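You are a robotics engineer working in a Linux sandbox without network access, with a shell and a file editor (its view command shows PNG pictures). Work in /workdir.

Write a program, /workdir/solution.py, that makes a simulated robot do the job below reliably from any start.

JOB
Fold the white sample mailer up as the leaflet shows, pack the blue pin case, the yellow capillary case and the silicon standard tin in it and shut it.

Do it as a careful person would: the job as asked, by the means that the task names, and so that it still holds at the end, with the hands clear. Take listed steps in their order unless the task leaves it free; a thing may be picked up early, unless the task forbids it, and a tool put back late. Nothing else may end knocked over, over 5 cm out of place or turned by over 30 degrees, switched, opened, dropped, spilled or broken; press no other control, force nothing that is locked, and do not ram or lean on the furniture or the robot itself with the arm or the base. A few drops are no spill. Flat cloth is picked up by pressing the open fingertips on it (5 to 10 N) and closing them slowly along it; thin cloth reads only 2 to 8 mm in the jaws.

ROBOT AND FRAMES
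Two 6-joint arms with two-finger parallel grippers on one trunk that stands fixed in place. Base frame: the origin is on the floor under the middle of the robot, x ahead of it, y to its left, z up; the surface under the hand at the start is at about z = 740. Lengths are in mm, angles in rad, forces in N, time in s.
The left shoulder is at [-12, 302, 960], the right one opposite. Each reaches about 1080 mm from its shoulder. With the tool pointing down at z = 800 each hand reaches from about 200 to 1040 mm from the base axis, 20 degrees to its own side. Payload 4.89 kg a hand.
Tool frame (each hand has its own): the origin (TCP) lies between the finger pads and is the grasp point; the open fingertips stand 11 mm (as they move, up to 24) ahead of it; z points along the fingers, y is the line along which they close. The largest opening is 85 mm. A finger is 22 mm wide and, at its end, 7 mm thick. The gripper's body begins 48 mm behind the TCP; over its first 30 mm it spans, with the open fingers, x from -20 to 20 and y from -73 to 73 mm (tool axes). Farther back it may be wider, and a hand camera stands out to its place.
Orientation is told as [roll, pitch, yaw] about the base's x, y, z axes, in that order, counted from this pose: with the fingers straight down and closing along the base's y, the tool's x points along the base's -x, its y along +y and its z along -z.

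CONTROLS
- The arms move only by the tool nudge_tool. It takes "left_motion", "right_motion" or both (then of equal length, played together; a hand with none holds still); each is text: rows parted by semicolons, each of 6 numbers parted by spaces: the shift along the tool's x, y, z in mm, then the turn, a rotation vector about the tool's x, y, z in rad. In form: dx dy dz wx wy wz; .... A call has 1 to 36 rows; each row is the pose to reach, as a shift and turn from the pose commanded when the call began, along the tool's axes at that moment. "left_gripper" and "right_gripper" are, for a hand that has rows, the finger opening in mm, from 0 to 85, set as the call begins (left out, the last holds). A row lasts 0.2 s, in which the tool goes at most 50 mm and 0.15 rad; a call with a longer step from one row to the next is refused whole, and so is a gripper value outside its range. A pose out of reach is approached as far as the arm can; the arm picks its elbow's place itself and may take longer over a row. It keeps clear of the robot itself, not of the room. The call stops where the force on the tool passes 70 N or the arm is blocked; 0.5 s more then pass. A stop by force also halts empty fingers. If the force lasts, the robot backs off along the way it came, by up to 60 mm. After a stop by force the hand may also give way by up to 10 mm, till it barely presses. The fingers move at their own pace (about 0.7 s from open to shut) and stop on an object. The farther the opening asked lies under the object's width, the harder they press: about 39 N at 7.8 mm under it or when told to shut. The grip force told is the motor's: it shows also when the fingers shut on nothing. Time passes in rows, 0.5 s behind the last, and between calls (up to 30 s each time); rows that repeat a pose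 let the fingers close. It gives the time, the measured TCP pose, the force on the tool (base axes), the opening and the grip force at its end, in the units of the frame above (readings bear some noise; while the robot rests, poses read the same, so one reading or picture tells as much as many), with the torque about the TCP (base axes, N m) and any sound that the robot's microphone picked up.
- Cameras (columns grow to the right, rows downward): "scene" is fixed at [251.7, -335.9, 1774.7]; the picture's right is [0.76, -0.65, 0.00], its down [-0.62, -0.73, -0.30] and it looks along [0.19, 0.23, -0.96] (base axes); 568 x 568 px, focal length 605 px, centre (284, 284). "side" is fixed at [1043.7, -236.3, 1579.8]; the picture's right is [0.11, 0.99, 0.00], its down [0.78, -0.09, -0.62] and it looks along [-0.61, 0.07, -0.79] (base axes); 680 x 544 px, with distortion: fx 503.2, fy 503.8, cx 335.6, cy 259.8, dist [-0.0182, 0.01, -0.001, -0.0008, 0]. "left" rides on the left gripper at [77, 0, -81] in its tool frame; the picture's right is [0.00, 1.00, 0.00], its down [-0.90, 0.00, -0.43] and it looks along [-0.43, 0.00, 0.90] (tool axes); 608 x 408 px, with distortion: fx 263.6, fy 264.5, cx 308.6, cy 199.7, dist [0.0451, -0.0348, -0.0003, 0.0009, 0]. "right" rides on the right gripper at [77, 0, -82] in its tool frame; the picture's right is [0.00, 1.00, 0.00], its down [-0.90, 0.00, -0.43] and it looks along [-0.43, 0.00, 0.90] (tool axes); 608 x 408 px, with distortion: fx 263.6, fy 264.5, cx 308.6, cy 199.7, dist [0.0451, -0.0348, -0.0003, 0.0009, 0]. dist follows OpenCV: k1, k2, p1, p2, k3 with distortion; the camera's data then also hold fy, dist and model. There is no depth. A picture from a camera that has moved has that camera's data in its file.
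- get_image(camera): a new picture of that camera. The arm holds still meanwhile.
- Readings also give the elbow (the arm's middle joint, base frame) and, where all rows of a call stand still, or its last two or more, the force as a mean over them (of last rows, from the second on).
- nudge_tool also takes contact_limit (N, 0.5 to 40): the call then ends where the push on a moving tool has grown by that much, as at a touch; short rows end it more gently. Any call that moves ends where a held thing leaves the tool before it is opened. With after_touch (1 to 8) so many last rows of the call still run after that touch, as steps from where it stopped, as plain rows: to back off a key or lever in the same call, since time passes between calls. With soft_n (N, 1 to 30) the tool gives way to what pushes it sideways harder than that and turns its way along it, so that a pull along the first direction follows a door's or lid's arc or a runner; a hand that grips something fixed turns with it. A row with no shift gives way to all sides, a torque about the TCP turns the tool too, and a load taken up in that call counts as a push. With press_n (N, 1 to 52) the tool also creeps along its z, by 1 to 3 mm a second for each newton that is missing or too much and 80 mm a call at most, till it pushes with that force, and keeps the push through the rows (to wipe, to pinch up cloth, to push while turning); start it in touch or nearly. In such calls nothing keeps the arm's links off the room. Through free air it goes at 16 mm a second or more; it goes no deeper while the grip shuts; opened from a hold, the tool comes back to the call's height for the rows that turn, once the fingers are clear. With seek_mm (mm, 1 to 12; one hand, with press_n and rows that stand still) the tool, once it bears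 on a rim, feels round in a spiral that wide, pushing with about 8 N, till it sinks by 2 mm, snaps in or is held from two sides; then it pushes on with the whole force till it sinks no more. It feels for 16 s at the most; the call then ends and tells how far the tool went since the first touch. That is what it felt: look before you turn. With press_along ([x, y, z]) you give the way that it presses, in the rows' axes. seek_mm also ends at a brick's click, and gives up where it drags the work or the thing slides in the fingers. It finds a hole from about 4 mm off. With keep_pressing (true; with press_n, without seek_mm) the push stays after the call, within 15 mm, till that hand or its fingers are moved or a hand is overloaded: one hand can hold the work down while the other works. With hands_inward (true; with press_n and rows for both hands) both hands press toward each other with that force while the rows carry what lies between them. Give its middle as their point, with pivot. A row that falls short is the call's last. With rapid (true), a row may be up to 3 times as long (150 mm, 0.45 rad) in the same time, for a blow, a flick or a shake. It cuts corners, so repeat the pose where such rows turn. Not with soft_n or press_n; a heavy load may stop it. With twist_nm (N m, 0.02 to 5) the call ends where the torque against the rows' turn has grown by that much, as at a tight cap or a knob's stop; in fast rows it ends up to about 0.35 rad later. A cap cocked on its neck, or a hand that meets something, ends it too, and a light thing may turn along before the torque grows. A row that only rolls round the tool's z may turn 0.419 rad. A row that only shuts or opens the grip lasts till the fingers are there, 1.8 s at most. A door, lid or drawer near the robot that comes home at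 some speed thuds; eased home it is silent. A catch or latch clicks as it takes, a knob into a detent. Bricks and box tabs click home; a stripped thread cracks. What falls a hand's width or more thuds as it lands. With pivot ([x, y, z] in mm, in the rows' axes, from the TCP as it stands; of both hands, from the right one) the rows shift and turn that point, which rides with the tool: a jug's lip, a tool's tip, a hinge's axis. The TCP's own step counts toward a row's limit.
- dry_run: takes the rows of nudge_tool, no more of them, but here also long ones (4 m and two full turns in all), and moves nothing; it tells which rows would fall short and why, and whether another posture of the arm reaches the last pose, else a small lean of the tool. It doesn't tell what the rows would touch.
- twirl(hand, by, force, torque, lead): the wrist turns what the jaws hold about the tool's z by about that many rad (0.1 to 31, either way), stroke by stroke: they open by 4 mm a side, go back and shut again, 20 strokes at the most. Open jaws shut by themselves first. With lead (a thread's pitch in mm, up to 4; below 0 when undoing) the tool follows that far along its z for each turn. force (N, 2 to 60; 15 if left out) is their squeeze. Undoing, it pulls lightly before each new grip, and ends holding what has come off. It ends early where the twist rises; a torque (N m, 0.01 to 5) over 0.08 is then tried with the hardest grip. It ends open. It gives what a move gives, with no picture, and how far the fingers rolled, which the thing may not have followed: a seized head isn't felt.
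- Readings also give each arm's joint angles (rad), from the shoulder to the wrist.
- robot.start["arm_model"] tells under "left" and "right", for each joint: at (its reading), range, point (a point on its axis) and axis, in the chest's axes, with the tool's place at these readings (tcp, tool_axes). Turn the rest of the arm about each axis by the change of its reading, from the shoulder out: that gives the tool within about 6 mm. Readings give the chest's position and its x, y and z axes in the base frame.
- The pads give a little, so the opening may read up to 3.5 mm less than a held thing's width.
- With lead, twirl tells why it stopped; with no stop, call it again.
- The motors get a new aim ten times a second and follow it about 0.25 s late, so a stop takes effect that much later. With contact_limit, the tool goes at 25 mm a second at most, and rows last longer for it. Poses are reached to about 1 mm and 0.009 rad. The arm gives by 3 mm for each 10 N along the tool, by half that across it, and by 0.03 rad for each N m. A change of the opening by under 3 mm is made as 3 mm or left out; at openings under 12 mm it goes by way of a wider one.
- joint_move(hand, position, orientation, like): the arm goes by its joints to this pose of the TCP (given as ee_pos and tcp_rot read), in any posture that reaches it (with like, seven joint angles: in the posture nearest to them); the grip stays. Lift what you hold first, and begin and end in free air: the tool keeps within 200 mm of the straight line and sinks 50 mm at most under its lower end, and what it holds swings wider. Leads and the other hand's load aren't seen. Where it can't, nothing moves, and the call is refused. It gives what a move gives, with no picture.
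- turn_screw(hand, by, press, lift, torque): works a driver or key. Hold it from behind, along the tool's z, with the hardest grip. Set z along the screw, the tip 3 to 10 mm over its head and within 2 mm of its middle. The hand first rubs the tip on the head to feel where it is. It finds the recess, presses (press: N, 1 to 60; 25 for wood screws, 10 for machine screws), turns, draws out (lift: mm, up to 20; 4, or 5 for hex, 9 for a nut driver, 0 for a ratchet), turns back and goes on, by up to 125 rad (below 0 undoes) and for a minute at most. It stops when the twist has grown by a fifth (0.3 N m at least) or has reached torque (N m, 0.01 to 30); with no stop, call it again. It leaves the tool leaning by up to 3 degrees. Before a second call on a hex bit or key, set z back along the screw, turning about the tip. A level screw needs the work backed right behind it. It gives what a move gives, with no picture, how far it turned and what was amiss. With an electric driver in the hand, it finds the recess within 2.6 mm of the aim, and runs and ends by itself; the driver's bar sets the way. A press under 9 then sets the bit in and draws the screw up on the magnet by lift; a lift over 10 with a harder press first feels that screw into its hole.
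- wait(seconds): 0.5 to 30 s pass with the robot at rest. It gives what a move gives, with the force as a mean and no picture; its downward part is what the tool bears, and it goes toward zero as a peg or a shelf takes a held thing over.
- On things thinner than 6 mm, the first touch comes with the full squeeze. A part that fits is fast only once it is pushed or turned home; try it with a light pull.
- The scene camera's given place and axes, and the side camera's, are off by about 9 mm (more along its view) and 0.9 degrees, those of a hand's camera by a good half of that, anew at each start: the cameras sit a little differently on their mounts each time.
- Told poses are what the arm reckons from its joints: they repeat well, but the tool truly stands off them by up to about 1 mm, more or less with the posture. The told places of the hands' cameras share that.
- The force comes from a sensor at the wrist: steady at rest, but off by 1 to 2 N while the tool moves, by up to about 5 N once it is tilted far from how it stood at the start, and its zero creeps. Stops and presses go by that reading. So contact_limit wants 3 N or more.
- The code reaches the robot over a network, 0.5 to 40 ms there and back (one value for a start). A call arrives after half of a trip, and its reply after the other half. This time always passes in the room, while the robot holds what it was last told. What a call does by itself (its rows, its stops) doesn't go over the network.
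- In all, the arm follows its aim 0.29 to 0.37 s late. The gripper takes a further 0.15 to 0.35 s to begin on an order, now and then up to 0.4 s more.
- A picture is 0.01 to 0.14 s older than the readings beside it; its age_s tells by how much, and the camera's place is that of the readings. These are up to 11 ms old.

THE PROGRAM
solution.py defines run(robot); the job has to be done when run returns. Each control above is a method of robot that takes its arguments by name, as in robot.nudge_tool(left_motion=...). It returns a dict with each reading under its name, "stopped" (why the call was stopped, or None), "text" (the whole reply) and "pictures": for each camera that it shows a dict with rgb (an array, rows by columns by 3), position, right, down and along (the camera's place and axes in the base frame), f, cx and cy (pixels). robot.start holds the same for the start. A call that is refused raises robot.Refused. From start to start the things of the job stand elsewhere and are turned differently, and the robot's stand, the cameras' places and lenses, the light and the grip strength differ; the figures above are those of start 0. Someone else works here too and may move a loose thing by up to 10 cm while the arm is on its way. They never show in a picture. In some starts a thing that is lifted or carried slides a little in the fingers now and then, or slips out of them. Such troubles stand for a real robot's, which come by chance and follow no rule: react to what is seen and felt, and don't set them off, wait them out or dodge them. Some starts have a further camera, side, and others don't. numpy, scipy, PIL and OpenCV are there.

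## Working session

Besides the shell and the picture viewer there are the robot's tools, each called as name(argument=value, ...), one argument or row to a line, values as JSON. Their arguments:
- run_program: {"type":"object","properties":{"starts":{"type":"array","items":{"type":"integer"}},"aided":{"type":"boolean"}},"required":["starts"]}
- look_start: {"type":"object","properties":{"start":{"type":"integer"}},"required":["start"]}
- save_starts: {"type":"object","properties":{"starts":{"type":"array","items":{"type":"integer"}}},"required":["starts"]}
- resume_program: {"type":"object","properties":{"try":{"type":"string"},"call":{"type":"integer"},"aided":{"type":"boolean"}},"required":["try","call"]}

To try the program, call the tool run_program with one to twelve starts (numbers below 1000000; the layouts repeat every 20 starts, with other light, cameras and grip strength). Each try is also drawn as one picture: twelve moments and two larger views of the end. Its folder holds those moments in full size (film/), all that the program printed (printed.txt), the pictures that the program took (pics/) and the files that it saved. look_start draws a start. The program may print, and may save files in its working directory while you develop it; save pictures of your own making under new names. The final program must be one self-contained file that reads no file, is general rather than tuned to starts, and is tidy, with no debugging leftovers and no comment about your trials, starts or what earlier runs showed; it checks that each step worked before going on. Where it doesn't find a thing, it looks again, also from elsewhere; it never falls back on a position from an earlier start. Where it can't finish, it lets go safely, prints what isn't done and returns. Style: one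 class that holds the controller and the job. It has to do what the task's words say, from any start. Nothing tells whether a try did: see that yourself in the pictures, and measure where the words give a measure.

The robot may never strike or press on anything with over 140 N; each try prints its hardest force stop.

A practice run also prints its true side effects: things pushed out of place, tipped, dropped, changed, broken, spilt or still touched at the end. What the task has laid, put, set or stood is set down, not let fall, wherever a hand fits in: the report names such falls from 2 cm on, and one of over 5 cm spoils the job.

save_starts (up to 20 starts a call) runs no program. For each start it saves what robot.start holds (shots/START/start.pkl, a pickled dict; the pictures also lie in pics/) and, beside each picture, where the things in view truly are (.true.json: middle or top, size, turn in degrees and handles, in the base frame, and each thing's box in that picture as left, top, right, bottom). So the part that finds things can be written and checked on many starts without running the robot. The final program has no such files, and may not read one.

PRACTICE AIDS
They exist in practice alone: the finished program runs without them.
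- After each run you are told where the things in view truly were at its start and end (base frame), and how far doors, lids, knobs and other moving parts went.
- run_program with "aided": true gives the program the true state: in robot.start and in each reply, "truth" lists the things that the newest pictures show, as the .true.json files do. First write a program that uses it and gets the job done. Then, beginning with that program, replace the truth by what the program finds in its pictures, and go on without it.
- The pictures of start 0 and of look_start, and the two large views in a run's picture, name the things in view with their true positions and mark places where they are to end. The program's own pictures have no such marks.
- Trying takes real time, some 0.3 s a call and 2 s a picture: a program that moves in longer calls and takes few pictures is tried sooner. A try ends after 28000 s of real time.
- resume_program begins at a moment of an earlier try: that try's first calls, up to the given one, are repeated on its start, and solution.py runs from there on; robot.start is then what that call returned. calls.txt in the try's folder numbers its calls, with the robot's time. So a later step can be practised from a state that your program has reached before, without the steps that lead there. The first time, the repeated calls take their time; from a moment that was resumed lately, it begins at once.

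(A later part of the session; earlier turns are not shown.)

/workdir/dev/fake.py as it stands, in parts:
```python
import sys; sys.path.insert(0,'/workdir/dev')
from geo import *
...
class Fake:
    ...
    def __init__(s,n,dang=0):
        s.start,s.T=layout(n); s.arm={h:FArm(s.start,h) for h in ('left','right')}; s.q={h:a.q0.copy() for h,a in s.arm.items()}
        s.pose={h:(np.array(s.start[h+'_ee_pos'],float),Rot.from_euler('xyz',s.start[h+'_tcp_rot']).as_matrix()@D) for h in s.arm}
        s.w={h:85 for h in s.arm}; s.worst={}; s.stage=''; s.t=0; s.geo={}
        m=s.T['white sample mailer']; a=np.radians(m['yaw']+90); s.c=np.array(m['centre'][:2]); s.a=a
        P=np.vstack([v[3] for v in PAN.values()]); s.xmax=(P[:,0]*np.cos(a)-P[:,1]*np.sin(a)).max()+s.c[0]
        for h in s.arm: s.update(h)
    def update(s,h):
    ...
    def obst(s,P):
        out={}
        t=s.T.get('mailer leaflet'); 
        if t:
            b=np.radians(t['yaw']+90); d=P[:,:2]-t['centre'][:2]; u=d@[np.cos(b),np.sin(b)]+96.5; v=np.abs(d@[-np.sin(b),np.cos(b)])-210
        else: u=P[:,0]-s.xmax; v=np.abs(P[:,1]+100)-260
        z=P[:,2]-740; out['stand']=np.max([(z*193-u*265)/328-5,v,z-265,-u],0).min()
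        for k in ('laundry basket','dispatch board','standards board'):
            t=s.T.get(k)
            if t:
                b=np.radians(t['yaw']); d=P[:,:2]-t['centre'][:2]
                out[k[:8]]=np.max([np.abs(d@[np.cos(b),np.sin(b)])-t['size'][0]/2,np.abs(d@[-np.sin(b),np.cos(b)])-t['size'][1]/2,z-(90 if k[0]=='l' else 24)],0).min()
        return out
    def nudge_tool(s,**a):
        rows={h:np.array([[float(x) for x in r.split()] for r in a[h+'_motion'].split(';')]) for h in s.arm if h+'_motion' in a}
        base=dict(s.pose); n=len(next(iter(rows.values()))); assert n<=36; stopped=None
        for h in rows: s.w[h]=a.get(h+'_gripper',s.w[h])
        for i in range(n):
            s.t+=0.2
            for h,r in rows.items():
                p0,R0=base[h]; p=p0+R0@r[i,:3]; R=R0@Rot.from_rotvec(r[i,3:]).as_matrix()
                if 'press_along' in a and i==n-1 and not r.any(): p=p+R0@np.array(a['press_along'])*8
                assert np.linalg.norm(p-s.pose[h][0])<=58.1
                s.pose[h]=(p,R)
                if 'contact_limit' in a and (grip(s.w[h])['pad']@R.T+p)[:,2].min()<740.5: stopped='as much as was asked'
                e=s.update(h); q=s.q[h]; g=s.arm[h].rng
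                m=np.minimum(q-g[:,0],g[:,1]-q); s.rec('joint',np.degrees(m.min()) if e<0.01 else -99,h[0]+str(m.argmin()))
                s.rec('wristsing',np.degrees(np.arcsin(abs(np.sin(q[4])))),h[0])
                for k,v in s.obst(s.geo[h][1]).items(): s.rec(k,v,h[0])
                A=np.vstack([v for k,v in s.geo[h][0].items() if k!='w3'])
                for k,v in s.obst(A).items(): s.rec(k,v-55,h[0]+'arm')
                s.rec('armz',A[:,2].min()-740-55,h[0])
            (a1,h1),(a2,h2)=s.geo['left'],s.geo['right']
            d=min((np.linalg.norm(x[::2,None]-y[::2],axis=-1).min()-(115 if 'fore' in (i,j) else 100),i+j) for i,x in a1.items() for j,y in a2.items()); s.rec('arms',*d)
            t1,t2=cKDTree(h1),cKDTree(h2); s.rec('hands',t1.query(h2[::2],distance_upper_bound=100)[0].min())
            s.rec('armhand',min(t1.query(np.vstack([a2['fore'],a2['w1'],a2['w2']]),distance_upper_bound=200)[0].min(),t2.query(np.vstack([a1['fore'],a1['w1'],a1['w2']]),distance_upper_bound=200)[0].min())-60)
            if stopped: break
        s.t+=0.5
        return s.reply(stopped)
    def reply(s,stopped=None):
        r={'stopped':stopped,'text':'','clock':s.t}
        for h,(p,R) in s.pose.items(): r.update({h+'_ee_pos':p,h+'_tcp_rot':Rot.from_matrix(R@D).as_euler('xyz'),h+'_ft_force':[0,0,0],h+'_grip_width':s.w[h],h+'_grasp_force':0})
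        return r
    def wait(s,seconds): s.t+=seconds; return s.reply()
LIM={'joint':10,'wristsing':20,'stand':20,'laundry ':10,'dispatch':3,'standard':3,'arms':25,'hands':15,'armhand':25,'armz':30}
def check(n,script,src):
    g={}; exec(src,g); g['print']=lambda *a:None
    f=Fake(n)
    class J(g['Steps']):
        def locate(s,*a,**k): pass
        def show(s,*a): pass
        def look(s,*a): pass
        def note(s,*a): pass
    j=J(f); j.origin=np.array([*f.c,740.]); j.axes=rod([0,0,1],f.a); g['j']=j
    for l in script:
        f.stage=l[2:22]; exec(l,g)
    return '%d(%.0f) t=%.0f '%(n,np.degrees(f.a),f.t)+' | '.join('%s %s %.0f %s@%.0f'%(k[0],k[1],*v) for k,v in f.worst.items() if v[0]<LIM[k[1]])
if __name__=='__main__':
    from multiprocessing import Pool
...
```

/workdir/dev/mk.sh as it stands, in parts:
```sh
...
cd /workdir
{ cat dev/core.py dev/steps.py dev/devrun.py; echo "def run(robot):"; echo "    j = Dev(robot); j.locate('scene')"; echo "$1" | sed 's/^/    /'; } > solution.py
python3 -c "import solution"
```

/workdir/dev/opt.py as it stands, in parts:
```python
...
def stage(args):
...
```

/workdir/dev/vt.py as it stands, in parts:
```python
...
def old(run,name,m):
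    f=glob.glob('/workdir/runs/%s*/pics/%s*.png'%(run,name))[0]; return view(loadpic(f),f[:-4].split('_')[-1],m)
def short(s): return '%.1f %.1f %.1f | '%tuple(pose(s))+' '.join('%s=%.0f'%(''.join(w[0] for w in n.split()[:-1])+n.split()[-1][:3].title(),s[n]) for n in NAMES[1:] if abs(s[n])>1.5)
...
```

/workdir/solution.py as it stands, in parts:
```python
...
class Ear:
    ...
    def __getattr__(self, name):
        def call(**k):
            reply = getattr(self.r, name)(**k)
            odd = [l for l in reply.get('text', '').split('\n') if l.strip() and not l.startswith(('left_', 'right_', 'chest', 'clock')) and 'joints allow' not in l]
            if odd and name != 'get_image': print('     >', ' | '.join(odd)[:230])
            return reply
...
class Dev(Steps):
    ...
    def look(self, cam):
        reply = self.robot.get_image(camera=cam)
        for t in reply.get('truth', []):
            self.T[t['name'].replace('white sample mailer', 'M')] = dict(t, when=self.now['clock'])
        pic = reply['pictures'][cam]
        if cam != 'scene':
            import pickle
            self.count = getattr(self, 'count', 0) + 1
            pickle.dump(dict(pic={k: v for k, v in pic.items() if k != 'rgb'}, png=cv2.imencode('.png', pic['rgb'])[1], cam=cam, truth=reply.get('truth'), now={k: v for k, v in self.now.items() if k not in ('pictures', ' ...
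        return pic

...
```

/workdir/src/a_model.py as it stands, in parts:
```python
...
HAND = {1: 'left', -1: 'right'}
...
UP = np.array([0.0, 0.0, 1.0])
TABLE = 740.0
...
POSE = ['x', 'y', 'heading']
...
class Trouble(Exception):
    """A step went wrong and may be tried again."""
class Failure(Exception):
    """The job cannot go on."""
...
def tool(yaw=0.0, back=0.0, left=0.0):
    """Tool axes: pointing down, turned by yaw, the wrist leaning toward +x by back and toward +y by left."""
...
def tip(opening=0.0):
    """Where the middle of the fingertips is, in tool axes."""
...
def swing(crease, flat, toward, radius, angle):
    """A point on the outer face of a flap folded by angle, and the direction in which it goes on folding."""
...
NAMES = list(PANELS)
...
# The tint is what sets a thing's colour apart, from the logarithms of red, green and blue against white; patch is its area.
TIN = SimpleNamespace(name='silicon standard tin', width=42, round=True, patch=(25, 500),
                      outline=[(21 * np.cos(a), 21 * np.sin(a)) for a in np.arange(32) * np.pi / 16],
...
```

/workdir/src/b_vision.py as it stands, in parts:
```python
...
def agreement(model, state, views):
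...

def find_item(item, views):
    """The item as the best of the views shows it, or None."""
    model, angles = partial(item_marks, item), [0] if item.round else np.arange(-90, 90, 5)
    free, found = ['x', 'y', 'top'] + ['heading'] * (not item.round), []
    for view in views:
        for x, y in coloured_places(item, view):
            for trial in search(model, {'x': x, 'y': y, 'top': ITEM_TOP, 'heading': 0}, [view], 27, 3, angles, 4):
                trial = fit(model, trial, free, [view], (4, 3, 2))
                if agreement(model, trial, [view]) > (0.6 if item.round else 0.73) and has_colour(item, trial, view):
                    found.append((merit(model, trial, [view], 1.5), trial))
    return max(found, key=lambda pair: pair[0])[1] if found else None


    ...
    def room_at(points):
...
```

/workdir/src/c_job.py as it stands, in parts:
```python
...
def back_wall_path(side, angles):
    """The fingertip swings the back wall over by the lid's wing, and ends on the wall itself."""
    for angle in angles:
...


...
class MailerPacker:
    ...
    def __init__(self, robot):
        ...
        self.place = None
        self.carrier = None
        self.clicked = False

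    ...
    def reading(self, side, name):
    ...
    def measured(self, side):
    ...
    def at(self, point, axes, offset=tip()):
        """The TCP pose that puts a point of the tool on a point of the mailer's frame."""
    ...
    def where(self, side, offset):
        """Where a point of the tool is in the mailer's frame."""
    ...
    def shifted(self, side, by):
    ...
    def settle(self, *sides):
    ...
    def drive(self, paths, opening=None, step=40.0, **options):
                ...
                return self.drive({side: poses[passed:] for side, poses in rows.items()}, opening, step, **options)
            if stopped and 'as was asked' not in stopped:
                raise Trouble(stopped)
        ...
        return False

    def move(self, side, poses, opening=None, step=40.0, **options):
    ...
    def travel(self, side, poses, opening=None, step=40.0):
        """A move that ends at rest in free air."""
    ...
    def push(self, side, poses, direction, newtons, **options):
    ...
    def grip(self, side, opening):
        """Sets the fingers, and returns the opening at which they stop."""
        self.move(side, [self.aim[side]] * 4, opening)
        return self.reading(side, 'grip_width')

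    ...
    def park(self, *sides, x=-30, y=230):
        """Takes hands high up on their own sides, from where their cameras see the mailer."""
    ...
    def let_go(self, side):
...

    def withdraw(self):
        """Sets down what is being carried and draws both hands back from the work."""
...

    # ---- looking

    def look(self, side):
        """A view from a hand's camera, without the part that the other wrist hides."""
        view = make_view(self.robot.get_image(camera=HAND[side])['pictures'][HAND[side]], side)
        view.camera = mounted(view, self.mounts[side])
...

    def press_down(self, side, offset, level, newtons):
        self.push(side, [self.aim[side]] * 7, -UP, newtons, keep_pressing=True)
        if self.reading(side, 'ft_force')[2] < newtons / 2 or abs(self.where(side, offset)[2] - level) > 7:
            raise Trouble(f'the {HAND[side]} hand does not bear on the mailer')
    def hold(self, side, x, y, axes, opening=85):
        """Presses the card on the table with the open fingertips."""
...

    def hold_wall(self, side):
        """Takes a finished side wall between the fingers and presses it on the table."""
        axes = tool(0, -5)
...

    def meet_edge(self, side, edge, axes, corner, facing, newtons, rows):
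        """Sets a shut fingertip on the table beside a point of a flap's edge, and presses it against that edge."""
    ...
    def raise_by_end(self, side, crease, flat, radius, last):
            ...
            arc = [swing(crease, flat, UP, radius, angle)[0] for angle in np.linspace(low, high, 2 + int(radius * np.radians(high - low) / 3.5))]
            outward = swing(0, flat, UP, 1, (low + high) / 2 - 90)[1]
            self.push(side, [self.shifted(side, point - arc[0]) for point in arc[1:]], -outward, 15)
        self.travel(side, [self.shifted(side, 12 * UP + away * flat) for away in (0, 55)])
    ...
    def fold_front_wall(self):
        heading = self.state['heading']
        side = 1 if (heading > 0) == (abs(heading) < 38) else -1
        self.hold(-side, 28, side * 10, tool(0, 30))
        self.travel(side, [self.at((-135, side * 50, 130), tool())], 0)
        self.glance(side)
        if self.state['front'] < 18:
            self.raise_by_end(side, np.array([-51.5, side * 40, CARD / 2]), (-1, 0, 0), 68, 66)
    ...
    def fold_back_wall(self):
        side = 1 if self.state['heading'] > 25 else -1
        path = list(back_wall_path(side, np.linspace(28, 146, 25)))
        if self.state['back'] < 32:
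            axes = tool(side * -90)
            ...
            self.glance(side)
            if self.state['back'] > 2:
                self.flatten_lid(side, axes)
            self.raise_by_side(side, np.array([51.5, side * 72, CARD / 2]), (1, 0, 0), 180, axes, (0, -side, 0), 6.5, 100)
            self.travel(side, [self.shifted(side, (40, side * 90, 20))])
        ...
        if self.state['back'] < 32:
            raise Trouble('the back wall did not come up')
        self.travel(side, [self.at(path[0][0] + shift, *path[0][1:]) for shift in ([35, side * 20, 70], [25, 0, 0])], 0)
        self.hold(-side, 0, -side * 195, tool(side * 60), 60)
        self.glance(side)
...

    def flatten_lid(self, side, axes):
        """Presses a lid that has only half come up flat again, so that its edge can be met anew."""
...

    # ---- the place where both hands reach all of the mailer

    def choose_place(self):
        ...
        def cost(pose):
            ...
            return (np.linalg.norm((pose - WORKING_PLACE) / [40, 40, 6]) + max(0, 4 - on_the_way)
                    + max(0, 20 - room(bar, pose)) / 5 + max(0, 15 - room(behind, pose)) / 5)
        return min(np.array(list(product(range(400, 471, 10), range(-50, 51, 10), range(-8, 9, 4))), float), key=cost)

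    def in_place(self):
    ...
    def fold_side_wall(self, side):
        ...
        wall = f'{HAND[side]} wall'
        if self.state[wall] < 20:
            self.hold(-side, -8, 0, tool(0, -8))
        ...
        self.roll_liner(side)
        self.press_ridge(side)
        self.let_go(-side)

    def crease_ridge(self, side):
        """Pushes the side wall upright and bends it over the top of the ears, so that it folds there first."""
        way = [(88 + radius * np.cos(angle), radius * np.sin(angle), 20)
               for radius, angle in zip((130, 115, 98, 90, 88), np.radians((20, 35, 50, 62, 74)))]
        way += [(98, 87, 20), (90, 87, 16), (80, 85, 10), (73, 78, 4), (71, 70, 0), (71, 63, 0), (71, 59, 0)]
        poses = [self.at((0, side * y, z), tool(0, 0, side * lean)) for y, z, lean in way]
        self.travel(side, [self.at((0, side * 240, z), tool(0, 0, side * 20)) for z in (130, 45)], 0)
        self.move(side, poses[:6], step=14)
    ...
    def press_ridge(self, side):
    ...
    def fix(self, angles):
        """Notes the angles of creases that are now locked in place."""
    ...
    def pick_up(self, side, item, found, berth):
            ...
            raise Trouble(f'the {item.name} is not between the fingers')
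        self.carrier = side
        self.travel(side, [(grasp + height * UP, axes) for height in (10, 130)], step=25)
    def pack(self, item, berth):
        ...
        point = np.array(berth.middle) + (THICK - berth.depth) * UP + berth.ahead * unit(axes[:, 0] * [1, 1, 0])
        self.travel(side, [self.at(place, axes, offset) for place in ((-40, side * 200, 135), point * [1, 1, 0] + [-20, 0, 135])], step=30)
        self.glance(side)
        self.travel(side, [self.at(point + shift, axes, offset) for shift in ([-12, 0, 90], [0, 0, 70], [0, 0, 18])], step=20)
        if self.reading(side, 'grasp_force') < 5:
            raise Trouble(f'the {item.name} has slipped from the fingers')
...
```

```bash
        self.travel(side, [self.at(path[0][0] + shift, *path[0][1:]) for shift in ([20, side * 70, 90], [35, side * 45, 10], [35, 0, 0])], 0)
        self.follow(side, path)
        self.wait(2)
        self.follow(side, path[-2:4:-1])
        self.travel(side, [self.shifted(side, (0, side * 40, 60))])
        self.let_go(-side)

    def fold_tuck(self):
        """Takes the tuck loosely between the fingers and turns it over."""
        def fork(lid, tuck, radius=29):
            return self.at(on_tuck(lid, tuck, radius) + [0, -15, 0], tool(90, -lid - tuck))
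        self.hold_ridge(1)
        self.glance(-1)
        lid, tuck = self.state['lid'], self.state['tuck']
        self.travel(-1, [self.at((60, -120, 270), tool(45)), fork(lid, tuck, 95), fork(lid, tuck)], 64)
        self.grip(-1, 3.5)
        self.move(-1, [fork(*stage) for stage in ((-25, 20), (-32, 45), (-40, 70), (-47, 100)) if stage[1] > tuck], step=12)
        self.wait(2)
        self.move(-1, [fork(-35, 80), fork(-20, 62)], step=12)
        self.grip(-1, 50)
        self.travel(-1, [fork(-20, 62, 85), self.at((0, -120, 270), tool(45))])
        self.let_go(1)

    def shut_lid(self):
        """The front finger curls the tuck in behind the front wall, then the rear one presses the lid home."""
        def curl(lid, tuck, lean):
            point = on_tuck(lid, tuck, 42) - CARD / 2 * lid_frame(lid + tuck)[2]
            return self.at(point + [0, -15, 0], tool(90, lean), tip(50) + [0, 25, 0])

        def press(lid, lean):
            crease, along, inward = lid_frame(lid)
            return self.at(crease + 58 * along - CARD / 2 * inward + [0, -15, 0], tool(90, lean), tip(50) - [0, 25, 0])
        self.hold_ridge(1)
        self.glance(-1)
        lid, tuck = self.state['lid'], self.state['tuck']
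        place, axes = curl(lid - 6, tuck - 12, 0)
        self.travel(-1, [self.at((20, -15, 265), tool(90)), (np.array([*place[:2], TABLE + 275]), axes), (place, axes)], 50)
        stages = ((-10, 68, 0), (5, 76, 0), (20, 86, 0), (30, 96, 0), (40, 107, -4), (48, 114, -11), (53, 115, -16), (58, 113, -20))
        self.move(-1, [curl(*stage) for stage in stages if stage[0] > min(lid, 45)], step=6)
        self.move(-1, [press(*stage) for stage in ((64, -12), (70, 0), (80, 8), (91, 15))], step=5, contact_limit=16)
        self.travel(-1, [self.shifted(-1, 60 * UP)])
        self.let_go(1)

    # ---- the job

    def achieve(self, act, done, goal=None):
        """Acts and looks at the outcome, a few times if need be. goal has the range in which each worked crease is to end."""
        goal = goal or {}
        for _ in range(4):
            try:
                if not self.in_place():
                    self.slide()
                act()
                self.state.update({name: np.mean(limits) for name, limits in goal.items()})
            except Trouble as trouble:
                print(f'Trying again: {trouble}.')
                self.withdraw()
            self.observe(goal)
            if done():
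                return
        raise Failure('it did not work in four attempts')

    def fold(self, act, goal):
        def done():
            return all(low <= self.state[name] <= high for name, (low, high) in goal.items())
        if not done():
            self.achieve(act, done, goal)

    def fold_long_walls(self):
        self.fold(self.fold_front_wall, {'front': (68, 98)})
        self.fold(self.fold_back_wall, {'back': (68, 98)})
        self.place = self.choose_place()

    def fold_all_ears(self):
        for side in (-1, 1):
            self.fold(partial(self.fold_ears, side), {f'{HAND[side]} {end} ear': EAR for end in ('back', 'front')})
        self.fold(self.set_long_walls, {'front': (81, 93), 'back': (81, 93)})

    def fold_side_walls(self):
        for side in (-1, 1):
            name = HAND[side]
            self.fold(partial(self.fold_side_wall, side), {f'{name} wall': (84, 96)})
            self.fix({f'{name} wall': 90, f'{name} ridge': 94, f'{name} liner': 85.5, f'{name} back ear': 90, f'{name} front ear': 90})

    def pack_items(self):
        self.fold(self.open_lid, {'lid': (-34, -12)})
        for item, berth in BERTHS:
            self.achieve(partial(self.pack, item, berth), partial(self.is_packed, item))

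    def fold_lid_flaps(self):
        for side in HAND:
            self.fold(partial(self.fold_wing, side), {f'{HAND[side]} wing': (84, 112)})
        self.fold(self.fold_tuck, {'tuck': (40, 80)})

    def shut(self):
        self.fold(self.shut_lid, {'lid': (86, 94)})

    def run(self):
        steps = [('find the mailer', self.survey), ('fold the long walls up', self.fold_long_walls),
                 ('fold the ears in', self.fold_all_ears), ('lock the side walls', self.fold_side_walls),
                 ('pack the tin and the two cases', self.pack_items), ("fold the lid's wings and tuck", self.fold_lid_flaps),
                 ('shut the lid', self.shut)]
        for index, (_, step) in enumerate(steps):
            try:
                step()
            except (Failure, Trouble, self.robot.Refused) as reason:
                print(f'Not done ({reason}): ' + '; '.join(what for what, _ in steps[index:]) + '.')
                with suppress(Trouble, self.robot.Refused):
                    self.withdraw()
                    self.park(*HAND)
                return
        print('The mailer is folded, packed and shut.')


def run(robot):
    MailerPacker(robot).run()
E
python3 - <<'E'
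p='/workdir/src/a_model.py'; s=open(p).read()
s=s.replace("import re\n","import re\nfrom contextlib import suppress\n")
s=s.replace("THICK = 16.0\n","WORKING_PLACE = np.array([440.0, 0.0, 0.0])\nEAR = (62, 106)\nTHICK = 16.0\n")
s+='''
# Where each thing is set down in the box, and how it is held: the tool's yaw and lean, how far off its middle and how deep.
BERTHS = [(TIN, SimpleNamespace(middle=(18, 10, CARD), yaw=0, lean=-10, ahead=0, depth=11)),
          (BLUE, SimpleNamespace(middle=(3, -11, CARD), yaw=0, lean=0, ahead=10, depth=12)),
          (YELLOW, SimpleNamespace(middle=(0, 0, CARD + THICK), yaw=90, lean=0, ahead=0, depth=7))]
'''
open(p,'w').write(s)
E
cat src/a_model.py src/b_vision.py src/c_job.py > /tmp/final.py; cd /tmp; python3 -c "import final"; python3 -m pyflakes final.py 2>/dev/null; wc final.py
```

```text
 1147  7449 60159 final.py
```

```bash
cd /workdir; python3 - <<'E'
p='src/c_job.py'; s=open(p).read()
def rep(a,b,n=1):
    global s
    assert s.count(a)>=1,a
    assert n==0 or s.count(a)==n,(a,s.count(a))
    s=s.replace(a,b)
def cut(a,b,new=''):
    global s
    i=s.index(a); j=s.index(b,i); s=s[:i]+new+s[j:]
rep('''            outward = swing(0, flat, UP, 1, (low + high) / 2 - 90)[1]
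            self.push(side, [self.shifted(side, point - arc[0]) for point in arc[1:]], -outward, 15)''','''            self.push(side, [self.shifted(side, point - arc[0]) for point in arc[1:]], 2 * crease - arc[0] - arc[-1], 15)''')
rep("self.state['front'] < 18","self.state['front'] < 15",2)
rep("self.state['back'] < 32","self.state['back'] < 12",2)
rep('''        path = list(back_wall_path(side, np.linspace(28, 146, 25)))
''','')
rep('''            if self.state['back'] > 2:
                self.flatten_lid(side, axes)
''','')
rep('''            raise Trouble('the back wall did not come up')
''','''            raise Trouble('the back wall did not come up')
        path = list(back_wall_path(side, np.linspace(min(28, self.state['back'] - 8), 146, 25)))
''')
cut('    def flatten_lid','    # ---- the place where')
rep("self.state[wall] < 20","self.state[wall] < 15",2)
rep("zip((130, 115, 98, 90, 88), np.radians((20, 35, 50, 62, 74)))","zip((130, 115, 98, 90, 88), np.radians((12, 35, 50, 62, 74)))")
rep("for z in (130, 45)], 0)","for z in (130, 28)], 0)")
cut('    def withdraw','    # ---- looking','''    def put_back(self):
        """Returns what a hand carries to the place from which it took it."""
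        (side, (place, axes)), self.carried = self.carried, None
        if self.reading(side, 'grasp_force') > 5:
            self.travel(side, [self.shifted(side, 80 * UP), (place + 150 * UP, axes), (place + 20 * UP, axes)], step=25)
            self.move(side, [(place - 4 * UP, axes)], step=3, contact_limit=3.5)
            self.grip(side, self.reading(side, 'grip_width') + 12)

    def withdraw(self):
        """Draws both hands back from the work."""
        self.settle(*HAND)
        if self.carried:
            self.put_back()
        for side in HAND:
            place, axes = self.aim[side]
            if place[2] < TABLE + 280:
                if 1 < self.reading(side, 'grip_width') < 20:
                    self.grip(side, 30)
                back = place - 50 * axes[:, 2]
                self.move(side, [(back, axes), (np.array([*back[:2], max(back[2], TABLE + 200)]), axes)], step=20)
                self.settle(side)

''')
rep("self.carrier = side","self.carried = side, (grasp, axes)")
rep("self.carrier","self.carried",0)
rep('''        self.travel(side, [self.at(place, axes, offset) for place in ((-40, side * 200, 135), point * [1, 1, 0] + [-20, 0, 135])], step=30)
        self.glance(side)
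        self.travel(side, [self.at(point + shift, axes, offset) for shift in ([-12, 0, 90], [0, 0, 70], [0, 0, 18])], step=20)
''','''        self.travel(side, [self.at((-40, side * 200, 130), axes, offset)], step=30)
        self.glance(-side)
        self.travel(side, [self.at(point + shift, axes, offset) for shift in ([-15, 0, 110], [-10, 0, 90], [0, 0, 70], [0, 0, 18])], step=20)
''')
cut('    def achieve','    def run(self)','''    def achieve(self, act, done, creases):
        """Acts and looks at the outcome, a few times if need be. creases has the angles that the act should leave."""
        for _ in range(4):
            try:
                if not self.in_place():
                    self.slide()
                act()
                self.state.update(creases)
            except Trouble as trouble:
                print(f'Trying again: {trouble}.')
                self.withdraw()
            self.observe(creases)
            if done():
                return
        raise Failure('it did not work in four attempts')

    def fold(self, act, creases, least, usual):
        """Works on creases till they all rest at the least angle or beyond."""
        def done():
            return all(self.state[name] / least >= 1 for name in creases)
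        if not done():
            self.achieve(act, done, dict.fromkeys(creases, usual))

    def fold_long_walls(self):
        self.fold(self.fold_front_wall, ['front'], 68, 83)
        self.fold(self.fold_back_wall, ['back'], 68, 83)
        self.place = self.choose_place()

    def fold_all_ears(self):
        for side in (-1, 1):
            self.fold(partial(self.fold_ears, side), [f'{HAND[side]} back ear', f'{HAND[side]} front ear'], LEAST_EAR, 83)
        self.fold(self.set_long_walls, ['front', 'back'], 81, 85)

    def fold_side_walls(self):
        for side in (-1, 1):
            name = HAND[side]
            self.fold(partial(self.fold_side_wall, side), [f'{name} wall'], 84, 90)
            self.fix({f'{name} wall': 90, f'{name} ridge': 94, f'{name} liner': 85.5, f'{name} back ear': 90, f'{name} front ear': 90})

    def pack_items(self):
        self.fold(self.open_lid, ['lid'], -12, -22)
        for item, berth in BERTHS:
            self.achieve(partial(self.pack, item, berth), partial(self.is_packed, item), {})

    def fold_lid_flaps(self):
        for side in HAND:
            self.fold(partial(self.fold_wing, side), [f'{HAND[side]} wing'], 84, 97)
        self.fold(self.fold_tuck, ['tuck'], 40, 54)

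    def shut(self):
        self.fold(self.shut_lid, ['lid'], 86, 90)

''')
rep("EAR[0]","LEAST_EAR")
rep('''        self.press_ridge(side)
        self.let_go(-side)
''','''        self.press_ridge(side)
        self.let_go(-side)
        self.state.update({f'{HAND[side]} ridge': 94, f'{HAND[side]} liner': 85.5})
''')
rep('''        self.travel(-1, [self.shifted(-1, 60 * UP)])
        self.let_go(1)
''','''        self.travel(-1, [self.shifted(-1, 60 * UP)])
        self.let_go(1)
        self.state['tuck'] = 89
''')
open(p,'w').write(s)
p='src/a_model.py'; s=open(p).read(); rep("EAR = (62, 106)","LEAST_EAR = 62"); open(p,'w').write(s)
E
cat > dev/wrap.py <<'E'


# ================================================================ dev only
import pickle, zlib, base64, time, traceback, builtins
np.set_printoptions(suppress=True, precision=1, linewidth=200)


def print(*a):
    with open('log.txt', 'a') as f: f.write(' '.join(map(str, a)) + '\n')


ABBR = {n: ''.join(w[0] for w in n.split()[:-1]) + n.split()[-1][:3].title() for n in NAMES[1:]}
TRUE = {'front': 'front wall', 'back': 'back wall', 'lid': 'lid', 'tuck': 'tuck flap'}
for _s in HAND.values():
    TRUE.update({f'{_s} {a}': f'{_s} {b}' for a, b in (('back ear', 'back ear'), ('front ear', 'front ear'), ('wing', 'lid wing'), ('wall', 'outer wall'), ('ridge', 'wall top'), ('liner', 'inner wall'))})


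class Ear:
    def __init__(self, robot, calls): self.r = robot; self.start = robot.start; self.Refused = robot.Refused; self.calls = calls; self.T = {}; self.clock = robot.start['clock']
    def __getattr__(self, name):
        def call(**k):
            reply = getattr(self.r, name)(**k); self.calls += 1; self.clock = reply['clock']
            for t in reply.get('truth') or []: self.T[t['name'].replace('white sample mailer', 'M')] = dict(t, when=self.calls)
            odd = [l for l in reply.get('text', '').split('\n') if l.strip() and not l.startswith(('left_', 'right_', 'chest', 'clock')) and 'joints allow' not in l and 'as was asked' not in l]
            if odd and name != 'get_image': print('     > c%d' % self.calls, ' | '.join(odd)[:200])
            return reply
        return call


class Dev(MailerPacker):
    def __init__(self, robot, resume=None, watch=()):
        super().__init__(Ear(robot, 0)); self.finished = set(); self.watch = watch; self.resumed = bool(resume); self.stack = []
        if resume:
            d = pickle.loads(zlib.decompress(base64.b64decode(resume)))
            self.robot.calls = d['calls']; self.state, self.mounts, self.free, self.place, self.finished, room = (d[k] for k in ('state', 'mounts', 'free', 'place', 'finished', 'room'))
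            self.room = room
            self.room_at = lambda P: room[tuple(np.moveaxis(np.clip(np.round((P - [100, -600]) / 4).astype(int), 0, np.array(room.shape) - 1), -1, 0))].astype(float)

    def tag(self): return 'c%d t%.0f' % (self.robot.calls, self.robot.clock)

    def checkpoint(self):
        pickle.dump(dict(calls=self.robot.calls, state=self.state, mounts=self.mounts, free=self.free, place=self.place, finished=self.finished, room=self.room), open('ck%03d.pkl' % self.robot.calls, 'wb'))

    def truth(self, back=2):
        T = {k: v for k, v in self.robot.T.items() if v['when'] > self.robot.calls - back}
        t = {n: T['M ' + TRUE[n]]['now'] for n in TRUE if 'now' in T.get('M ' + TRUE[n], {})}
        if 'M' in T: t.update(x=T['M']['centre'][0], y=T['M']['centre'][1], heading=(T['M']['yaw'] + 270) % 360 - 180)
        return t

    def report(self, what, views):
        s, t = self.state, self.truth()
        show = lambda n, tol: ('%.0f' % s[n]) + ('(%.0f)' % t[n] if n in t and abs(t[n] - s[n]) > tol else '')
        print('  %s %s a%.2f' % (what, self.tag(), agreement(mailer_marks, s, views)), *[show(n, 1.5) for n in POSE],
              *['%s=%s' % (ABBR[n], show(n, 3)) for n in self.free if what == 'OBS' and (abs(s[n]) > 3 or abs(t.get(n, 0)) > 3) or n in self.creases])

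    def look(self, side):
        view = super().look(side); self.last = getattr(self, 'last', [None])[-1:] + [view]
        pickle.dump(dict(state=self.state, mounts=self.mounts, free=self.free, side=side, other=self.measured(-side), truth=self.truth(1),
                         things={k: v for k, v in self.robot.T.items() if v['when'] == self.robot.calls}), open('v%03d.pkl' % self.robot.calls, 'wb'))
        return view

    def survey(self):
        if self.resumed: return
        super().survey(); self.creases = ()
        self.room = np.clip(self.room_at(np.array([100., -600]) + 4 * np.moveaxis(np.mgrid[:180, :300], 0, -1)), 0, 100).astype(np.uint8)
        self.report('OBS', self.last[-1:]); print('  mounts', *[np.round(m, 1) for m in self.mounts.values()])

    def observe(self, creases=()):
        self.creases = creases
        try: super().observe(creases)
        finally: self.report('OBS', self.last)

    def glance(self, side, *creases):
        self.creases = creases
        try: super().glance(side, *creases)
        finally: self.report('gl' + HAND[side][0], self.last[-1:])

    def choose_place(self):
        if self.place is not None: return self.place
        p = super().choose_place(); print('  place', p); return p

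    def key(self, act): return act.__name__ if not isinstance(act, partial) else '%s %s' % (act.func.__name__, getattr(act.args[0], 'name', act.args[0]))

    def fold(self, act, *a):
        if self.key(act) not in self.finished: super().fold(act, *a)

    def achieve(self, act, done, creases):
        key = self.key(act)
        if key in self.finished: return
        if key in getattr(self, 'stop', ()): raise SystemExit
        def logged():
            print('== %s %s' % (key, self.tag())); self.checkpoint(); act()
        super().achieve(logged, done, creases); self.finished.add(key)

    def slide(self):
        print('== slide', self.tag()); self.checkpoint(); super().slide()

    def drive(self, paths, opening=None, step=40.0, **options):
        import sys
        f, names = sys._getframe(1), []
        while f and len(names) < 5: names.append(f.f_code.co_name); f = f.f_back
        try: return super().drive(paths, opening, step, **options)
        finally:
            side = next(iter(paths)); F = self.reading(side, 'ft_force') @ self.axes
            who = next((n for n in names if n not in ('move', 'travel', 'follow', 'push', 'grip', 'drive')), '')
            if who in self.watch or 'press_n' in options and who in ('press_down', 'meet_edge', 'hold_wall') or 'contact_limit' in options and who != 'meet_edge' or np.linalg.norm(F) > 12 and 'press_n' not in options:
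                t = ''
                if who in self.watch:
                    self.robot.get_image(camera='scene'); t = ' '.join('%s=%.0f' % (ABBR.get(k, k), v) for k, v in self.truth(1).items() if k in POSE or k in self.free and abs(v) > 3)
                print('     %s %s c%d F' % (who, HAND[side][0], self.robot.calls), np.round(F), 'tip', np.round(self.where(side, tip(float(self.reading(side, 'grip_width'))))), 'w%.0f' % self.reading(side, 'grip_width'), t)


_find_item = find_item
def find_item(item, views):
    f = _find_item(item, views); t = JOB.robot.T.get(item.name)
    print('  item', item.name[:6], JOB.tag(), f and np.round([f['x'], f['y'], f['top'], f['heading']], 1), f and 'a%.2f' % max(agreement(partial(item_marks, item), f, [v]) for v in views), t and (t['centre'], t['yaw'], t['tilt']))
    return f


def run(robot):
    global JOB
    JOB = Dev(robot, RESUME.get(round(float(robot.start['clock']), 1)) if RESUME else None, WATCH); JOB.stop = STOP
    try: JOB.run()
    except SystemExit: pass
    except Exception: print(traceback.format_exc())
    print('END', JOB.tag())
E
cat > dev/build.py <<'E'
"""build.py final | dev [ck=RUN:CALL] [watch=a,b] [stop=key,key]"""
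import sys,glob,zlib,base64,re
src=''.join(open('/workdir/src/'+f).read() for f in ('a_model.py','b_vision.py','c_job.py'))
if sys.argv[1]=='dev':
    o=dict(a.split('=',1) for a in sys.argv[2:]); res={}
    for ck in filter(None,o.get('ck','').split(',')):
        run,c=ck.split(':'); d=glob.glob('/workdir/runs/%s*'%run)[0]
        res=base64.b64encode(zlib.compress(open('%s/ck%03d.pkl'%(d,int(c)),'rb').read())).decode()
    w=open('/workdir/dev/wrap.py').read().replace("RESUME.get(round(float(robot.start['clock']), 1)) if RESUME else None","RESUME")
    src+=w+'\nRESUME=%r\nWATCH=%r\nSTOP=%r\n'%(res or None,o.get('watch','').split(',') if o.get('watch') else [],o.get('stop','').split(','))+(open(o['extra']).read() if 'extra' in o else '')
open('/workdir/solution.py','w').write(src); compile(src,'solution.py','exec'); print('built',len(src.split('\n')))
E
cat > dev/fake2.py <<'E'
import sys; sys.path.insert(0,'/workdir/dev')
from fake import *
src=''.join(open('/workdir/src/'+f).read() for f in ('a_model.py','b_vision.py','c_job.py'))
class F2(Fake):
    def reply(s,stopped=None):
        r=super().reply(stopped and 'as much as was asked')
        for h in s.arm: r[h+'_ft_force']=[0,0,40]; r[h+'_grasp_force']=20; r[h+'_grip_width']=s.w[h]+(3 if s.w[h]==6 else 5 if s.w[h] in (37,45,25) and s.stage.startswith('pack') else 0)
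        return r
def check(n):
    g={}; exec(src,g); f=F2(n); T=f.T; notes=[]; g['print']=lambda *a:notes.append(a[0])
    def item(it,views):
        t=T[it.name]; return dict(x=t['centre'][0],y=t['centre'][1],top=764.,heading=t['yaw'])
    g['find_item']=item
    def room(P):
        P=np.c_[P,np.full(len(P),745.)]; d=[]
        for p in P[::3]: d.append(min(f.obst(p[None]).values()))
        return np.array(d)
    class J(g['MailerPacker']):
        def look(s,side): return None
        def survey(s):
            f.stage='survey'; s.park(1,-1); s.state.update(x=f.c[0],y=f.c[1],heading=np.degrees(f.a))
            G=np.array([100.,-600])+8*np.moveaxis(np.mgrid[:90,:150],0,-1); R=np.array([[min(f.obst(np.array([[*p,745.]])).values()) for p in r] for r in G])
            s.room_at=lambda P:R[tuple(np.moveaxis(np.clip(np.round((P-[100,-600])/8).astype(int),0,np.array(R.shape)-1),-1,0))]
        def glance(s,*a): pass
        def observe(s,c=()): s.park(1,-1)
        def is_packed(s,it): super().is_packed(it); return True
        def slide(s): st=f.stage; f.stage='slide'; notes.append('slide%s'%s.place.astype(int)); super().slide(); f.stage=st
        def achieve(s,act,done,c):
            f.stage=act.__name__ if hasattr(act,'__name__') else '%s %s'%(act.func.__name__,str(getattr(act.args[0],'name',act.args[0]))[:4]); super().achieve(act,done,c)
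    J(f).run()
    return '%d(%.0f %.0f %.0f) t=%.0f %s '%(n,*f.c,np.degrees(f.a),f.t,' '.join(x for x in notes if not x.startswith('The mailer is')))+' | '.join('%s %s %.0f %s'%(k[0].replace('fold_',''),k[1],*v[:2]) for k,v in f.worst.items() if v[0]<LIM[k[1]] and not (k[0].startswith('pack') and k[1] in ('dispatch','standard')))
if __name__=='__main__':
    from multiprocessing import Pool
    with Pool(2) as p:
        for r in p.imap(check,eval(sys.argv[1]) if len(sys.argv)>1 else range(20)): print(r,flush=True)
E
time python3 dev/fake2.py "[12,13]"
```

```text
12(466 17 0) t=558 slide[450  50   4] front_wall hands 5  | back_wall armhand 23  | side_wall -1 arms 22 w3w3 | side_wall -1 armhand 17  | side_wall 1 arms 22 w3w3 | side_wall 1 armhand 18 
13(406 83 -50) t=559 slide[420 -10  -8] front_wall joint 2 l2 | front_wall hands 8  | back_wall laundry  4 l | back_wall armhand 23  | ears -1 joint 9 r2 | ears 1 laundry  5 l | side_wall -1 arms 22 w3w3 | side_wall -1 armhand 17  | side_wall 1 arms 22 w3w3 | side_wall 1 armhand 18 
real	0m5.729s
user	0m10.629s
sys	0m0.103s
```

```bash
cd /workdir; time python3 dev/fake2.py | sed -E 's/ \| side_wall -?1 arm(s|hand) [0-9]+ (w3w3)?//g; s/ \| back_wall armhand 23 //'
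```

```text
0(463 -155 -32) t=557 slide[440   0   0] front_wall arms 16 w2w3 | front_wall hands 5  | front_wall armhand -7  | slide armhand 24 
1(427 -56 11) t=557 slide[440   0   0] front_wall hands 8  | back_wall stand 18 r
2(476 -45 16) t=561 slide[430   0   4] front_wall hands 8  | back_wall stand 14 r
3(375 -70 1) t=557 slide[440   0   0] front_wall hands 8 
4(388 11 -8) t=554 slide[440  30   0] front_wall hands 5  | pack blue joint 6 r2
5(476 -92 0) t=557 slide[440 -10   0] front_wall hands 5 
6(375 -4 4) t=557 slide[400   0  -8] front_wall hands 8  | ears -1 joint 7 r2
7(360 -43 14) t=556 slide[400 -50   8] front_wall hands 8 
8(379 -33 -7) t=556 slide[400  50  -8] front_wall hands 5  | pack yell joint 10 r2
9(478 29 7) t=555 slide[440   0   0] front_wall hands 8 
10(415 96 17) t=556 slide[440  50   0] front_wall hands 8 
11(372 21 4) t=557 slide[440   0   0] front_wall hands 8  | pack blue joint 7 r2
12(466 17 0) t=558 slide[450  50   4] front_wall hands 5 
13(406 83 -50) t=559 slide[420 -10  -8] front_wall joint 2 l2 | front_wall hands 8  | back_wall laundry  4 l | ears -1 joint 9 r2 | ears 1 laundry  5 l
14(479 -8 2) t=558 slide[410  40  -8] front_wall hands 8 
15(376 8 32) t=556 slide[420  50   0] front_wall hands 8  | front_wall armhand 10  | pack blue stand 9 r
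16(403 65 18) t=557 slide[410 -30   0] front_wall hands 8  | back_wall stand 13 r
17(441 76 -23) t=556 slide[410  40   0] front_wall hands 5 
18(441 -66 -29) t=557 slide[440   0   0] front_wall hands 5 
19(366 82 -27) t=555 slide[470  50   4] front_wall hands 5  | side_wall -1 dispatch -2 r
real	0m51.228s
user	1m38.678s
sys	0m0.154s
```

```bash
cd /workdir; sed -i 's/range(-50, 51, 10)/range(-90, 91, 10)/' src/c_job.py; sed -i "s/'%s %s %.0f %s'%(k\[0\].replace('fold_',''),k\[1\],\*v\[:2\])/'%s %s %.0f %s@%.0f'%(k[0].replace('fold_',''),k[1],*v)/" dev/fake2.py; sed -i "s/LIM={'joint':10,'wristsing':20,'stand':20,'laundry ':10,'dispatch':3,'standard':3,'arms':25,'hands':15,'armhand':25,'armz':30}/LIM={'joint':10,'wristsing':20,'stand':15,'laundry ':10,'dispatch':3,'standard':3,'arms':20,'hands':4,'armhand':15,'armz':30}/" dev/fake.py; python3 dev/fake2.py "[0,7,8,10,12,13,15,18,19]"; sed -i 's/abs(heading) < 38/abs(heading) < 25/' src/c_job.py;  python3 dev/fake2.py "[0,15,18,19]"
```

```text
0(463 -155 -32) t=557 slide[440   0   0] front_wall arms 16 w2w3@5 | front_wall armhand -7 @6
7(360 -43 14) t=555 slide[400 -70   8] ears -1 joint 8 r2@149
8(379 -33 -7) t=555 slide[420  70   0] pack yell joint 10 r2@434
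10(415 96 17) t=556 slide[440  50   0] 
12(466 17 0) t=557 slide[430  90   0] ears 1 joint 10 l2@186
13(406 83 -50) t=559 slide[420 -10  -8] front_wall joint 2 l2@24 | back_wall laundry  4 l@104 | ears -1 joint 9 r2@147 | ears 1 laundry  5 l@173
15(376 8 32) t=556 slide[420  50   0] front_wall armhand 10 @9 | pack blue stand 9 r@404
18(441 -66 -29) t=557 slide[440   0   0] 
19(366 82 -27) t=554 slide[410  90   8] ears 1 joint 4 l2@182 | side_wall -1 dispatch 3 r@209 | side_wall 1 joint 6 l2@281
0(463 -155 -32) t=558 slide[440   0   0] 
15(376 8 32) t=556 slide[420  50   0] front_wall joint 9 r2@24 | pack blue stand 9 r@404
18(441 -66 -29) t=558 slide[440   0   0] 
19(366 82 -27) t=553 slide[410  90   8] front_wall joint -4 l2@23 | ears 1 joint 4 l2@181 | side_wall -1 dispatch 3 r@208 | side_wall 1 joint 6 l2@280
```

```bash
cd /workdir; python3 - <<'E'
p='src/c_job.py'; s=open(p).read()
def rep(a,b,n=1):
    global s
    assert s.count(a)==n,(a,s.count(a))
    s=s.replace(a,b)
rep("abs(heading) < 25","abs(heading) < 38")
rep("        self.hold(-side, 28, side * 10, tool(0, 30))\n","        self.park(side, y=330)\n        self.hold(-side, 28, side * 10, tool(0, 30))\n")
rep("range(-90, 91, 10)","range(-70, 71, 10)")
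rep("max(0, 20 - room(bar, pose)) / 5","max(0, 9 - room(bar, pose)) / 3")
rep("self.at((0, side * 240, z), tool(0, 0, side * 20)) for z in (130, 28)","self.at((0, side * 238, z), tool(0, 0, side * 20)) for z in (130, 31)")
open(p,'w').write(s)
E
python3 dev/fake2.py
```

```text
0(463 -155 -32) t=561 slide[440   0   0] 
1(427 -56 11) t=558 slide[440   0   0] 
2(476 -45 16) t=561 slide[420   0   0] back_wall stand 14 r@58
3(375 -70 1) t=558 slide[440   0   0] 
4(388 11 -8) t=555 slide[440  10   0] pack blue joint 6 r2@405
5(476 -92 0) t=559 slide[440   0   0] 
6(375 -4 4) t=560 slide[410  50  -4] 
7(360 -43 14) t=556 slide[400 -40   8] ears 1 joint 10 l2@184
8(379 -33 -7) t=556 slide[420  70   0] pack yell joint 10 r2@436
9(478 29 7) t=557 slide[440   0   0] 
10(415 96 17) t=559 slide[440  40   0] 
11(372 21 4) t=558 slide[440   0   0] pack blue joint 7 r2@406
12(466 17 0) t=560 slide[450  50   4] 
13(406 83 -50) t=560 slide[420 -10  -8] front_wall joint 2 l2@26 | back_wall laundry  4 l@106 | ears -1 joint 9 r2@148 | ears 1 laundry  5 l@174
14(479 -8 2) t=558 slide[420  70   0] 
15(376 8 32) t=558 slide[420  50   0] pack blue stand 9 r@406
16(403 65 18) t=559 slide[410 -30   0] back_wall stand 13 r@59
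17(441 76 -23) t=555 slide[460  20   0] 
18(441 -66 -29) t=560 slide[440   0   0] 
19(366 82 -27) t=555 slide[460  70   8] 
```

```bash
cd /workdir; python3 dev/build.py dev; cat > dev/lg.sh <<'E'
#!/bin/bash
# lg.sh RUN [pattern]: compact logs
for d in /workdir/runs/$1*; do echo "## $(basename $d)"; grep -E "${2:-.}" $d/log.txt | cut -c1-${3:-210}; done
E
chmod +x dev/lg.sh
```

```text
built 1275
```

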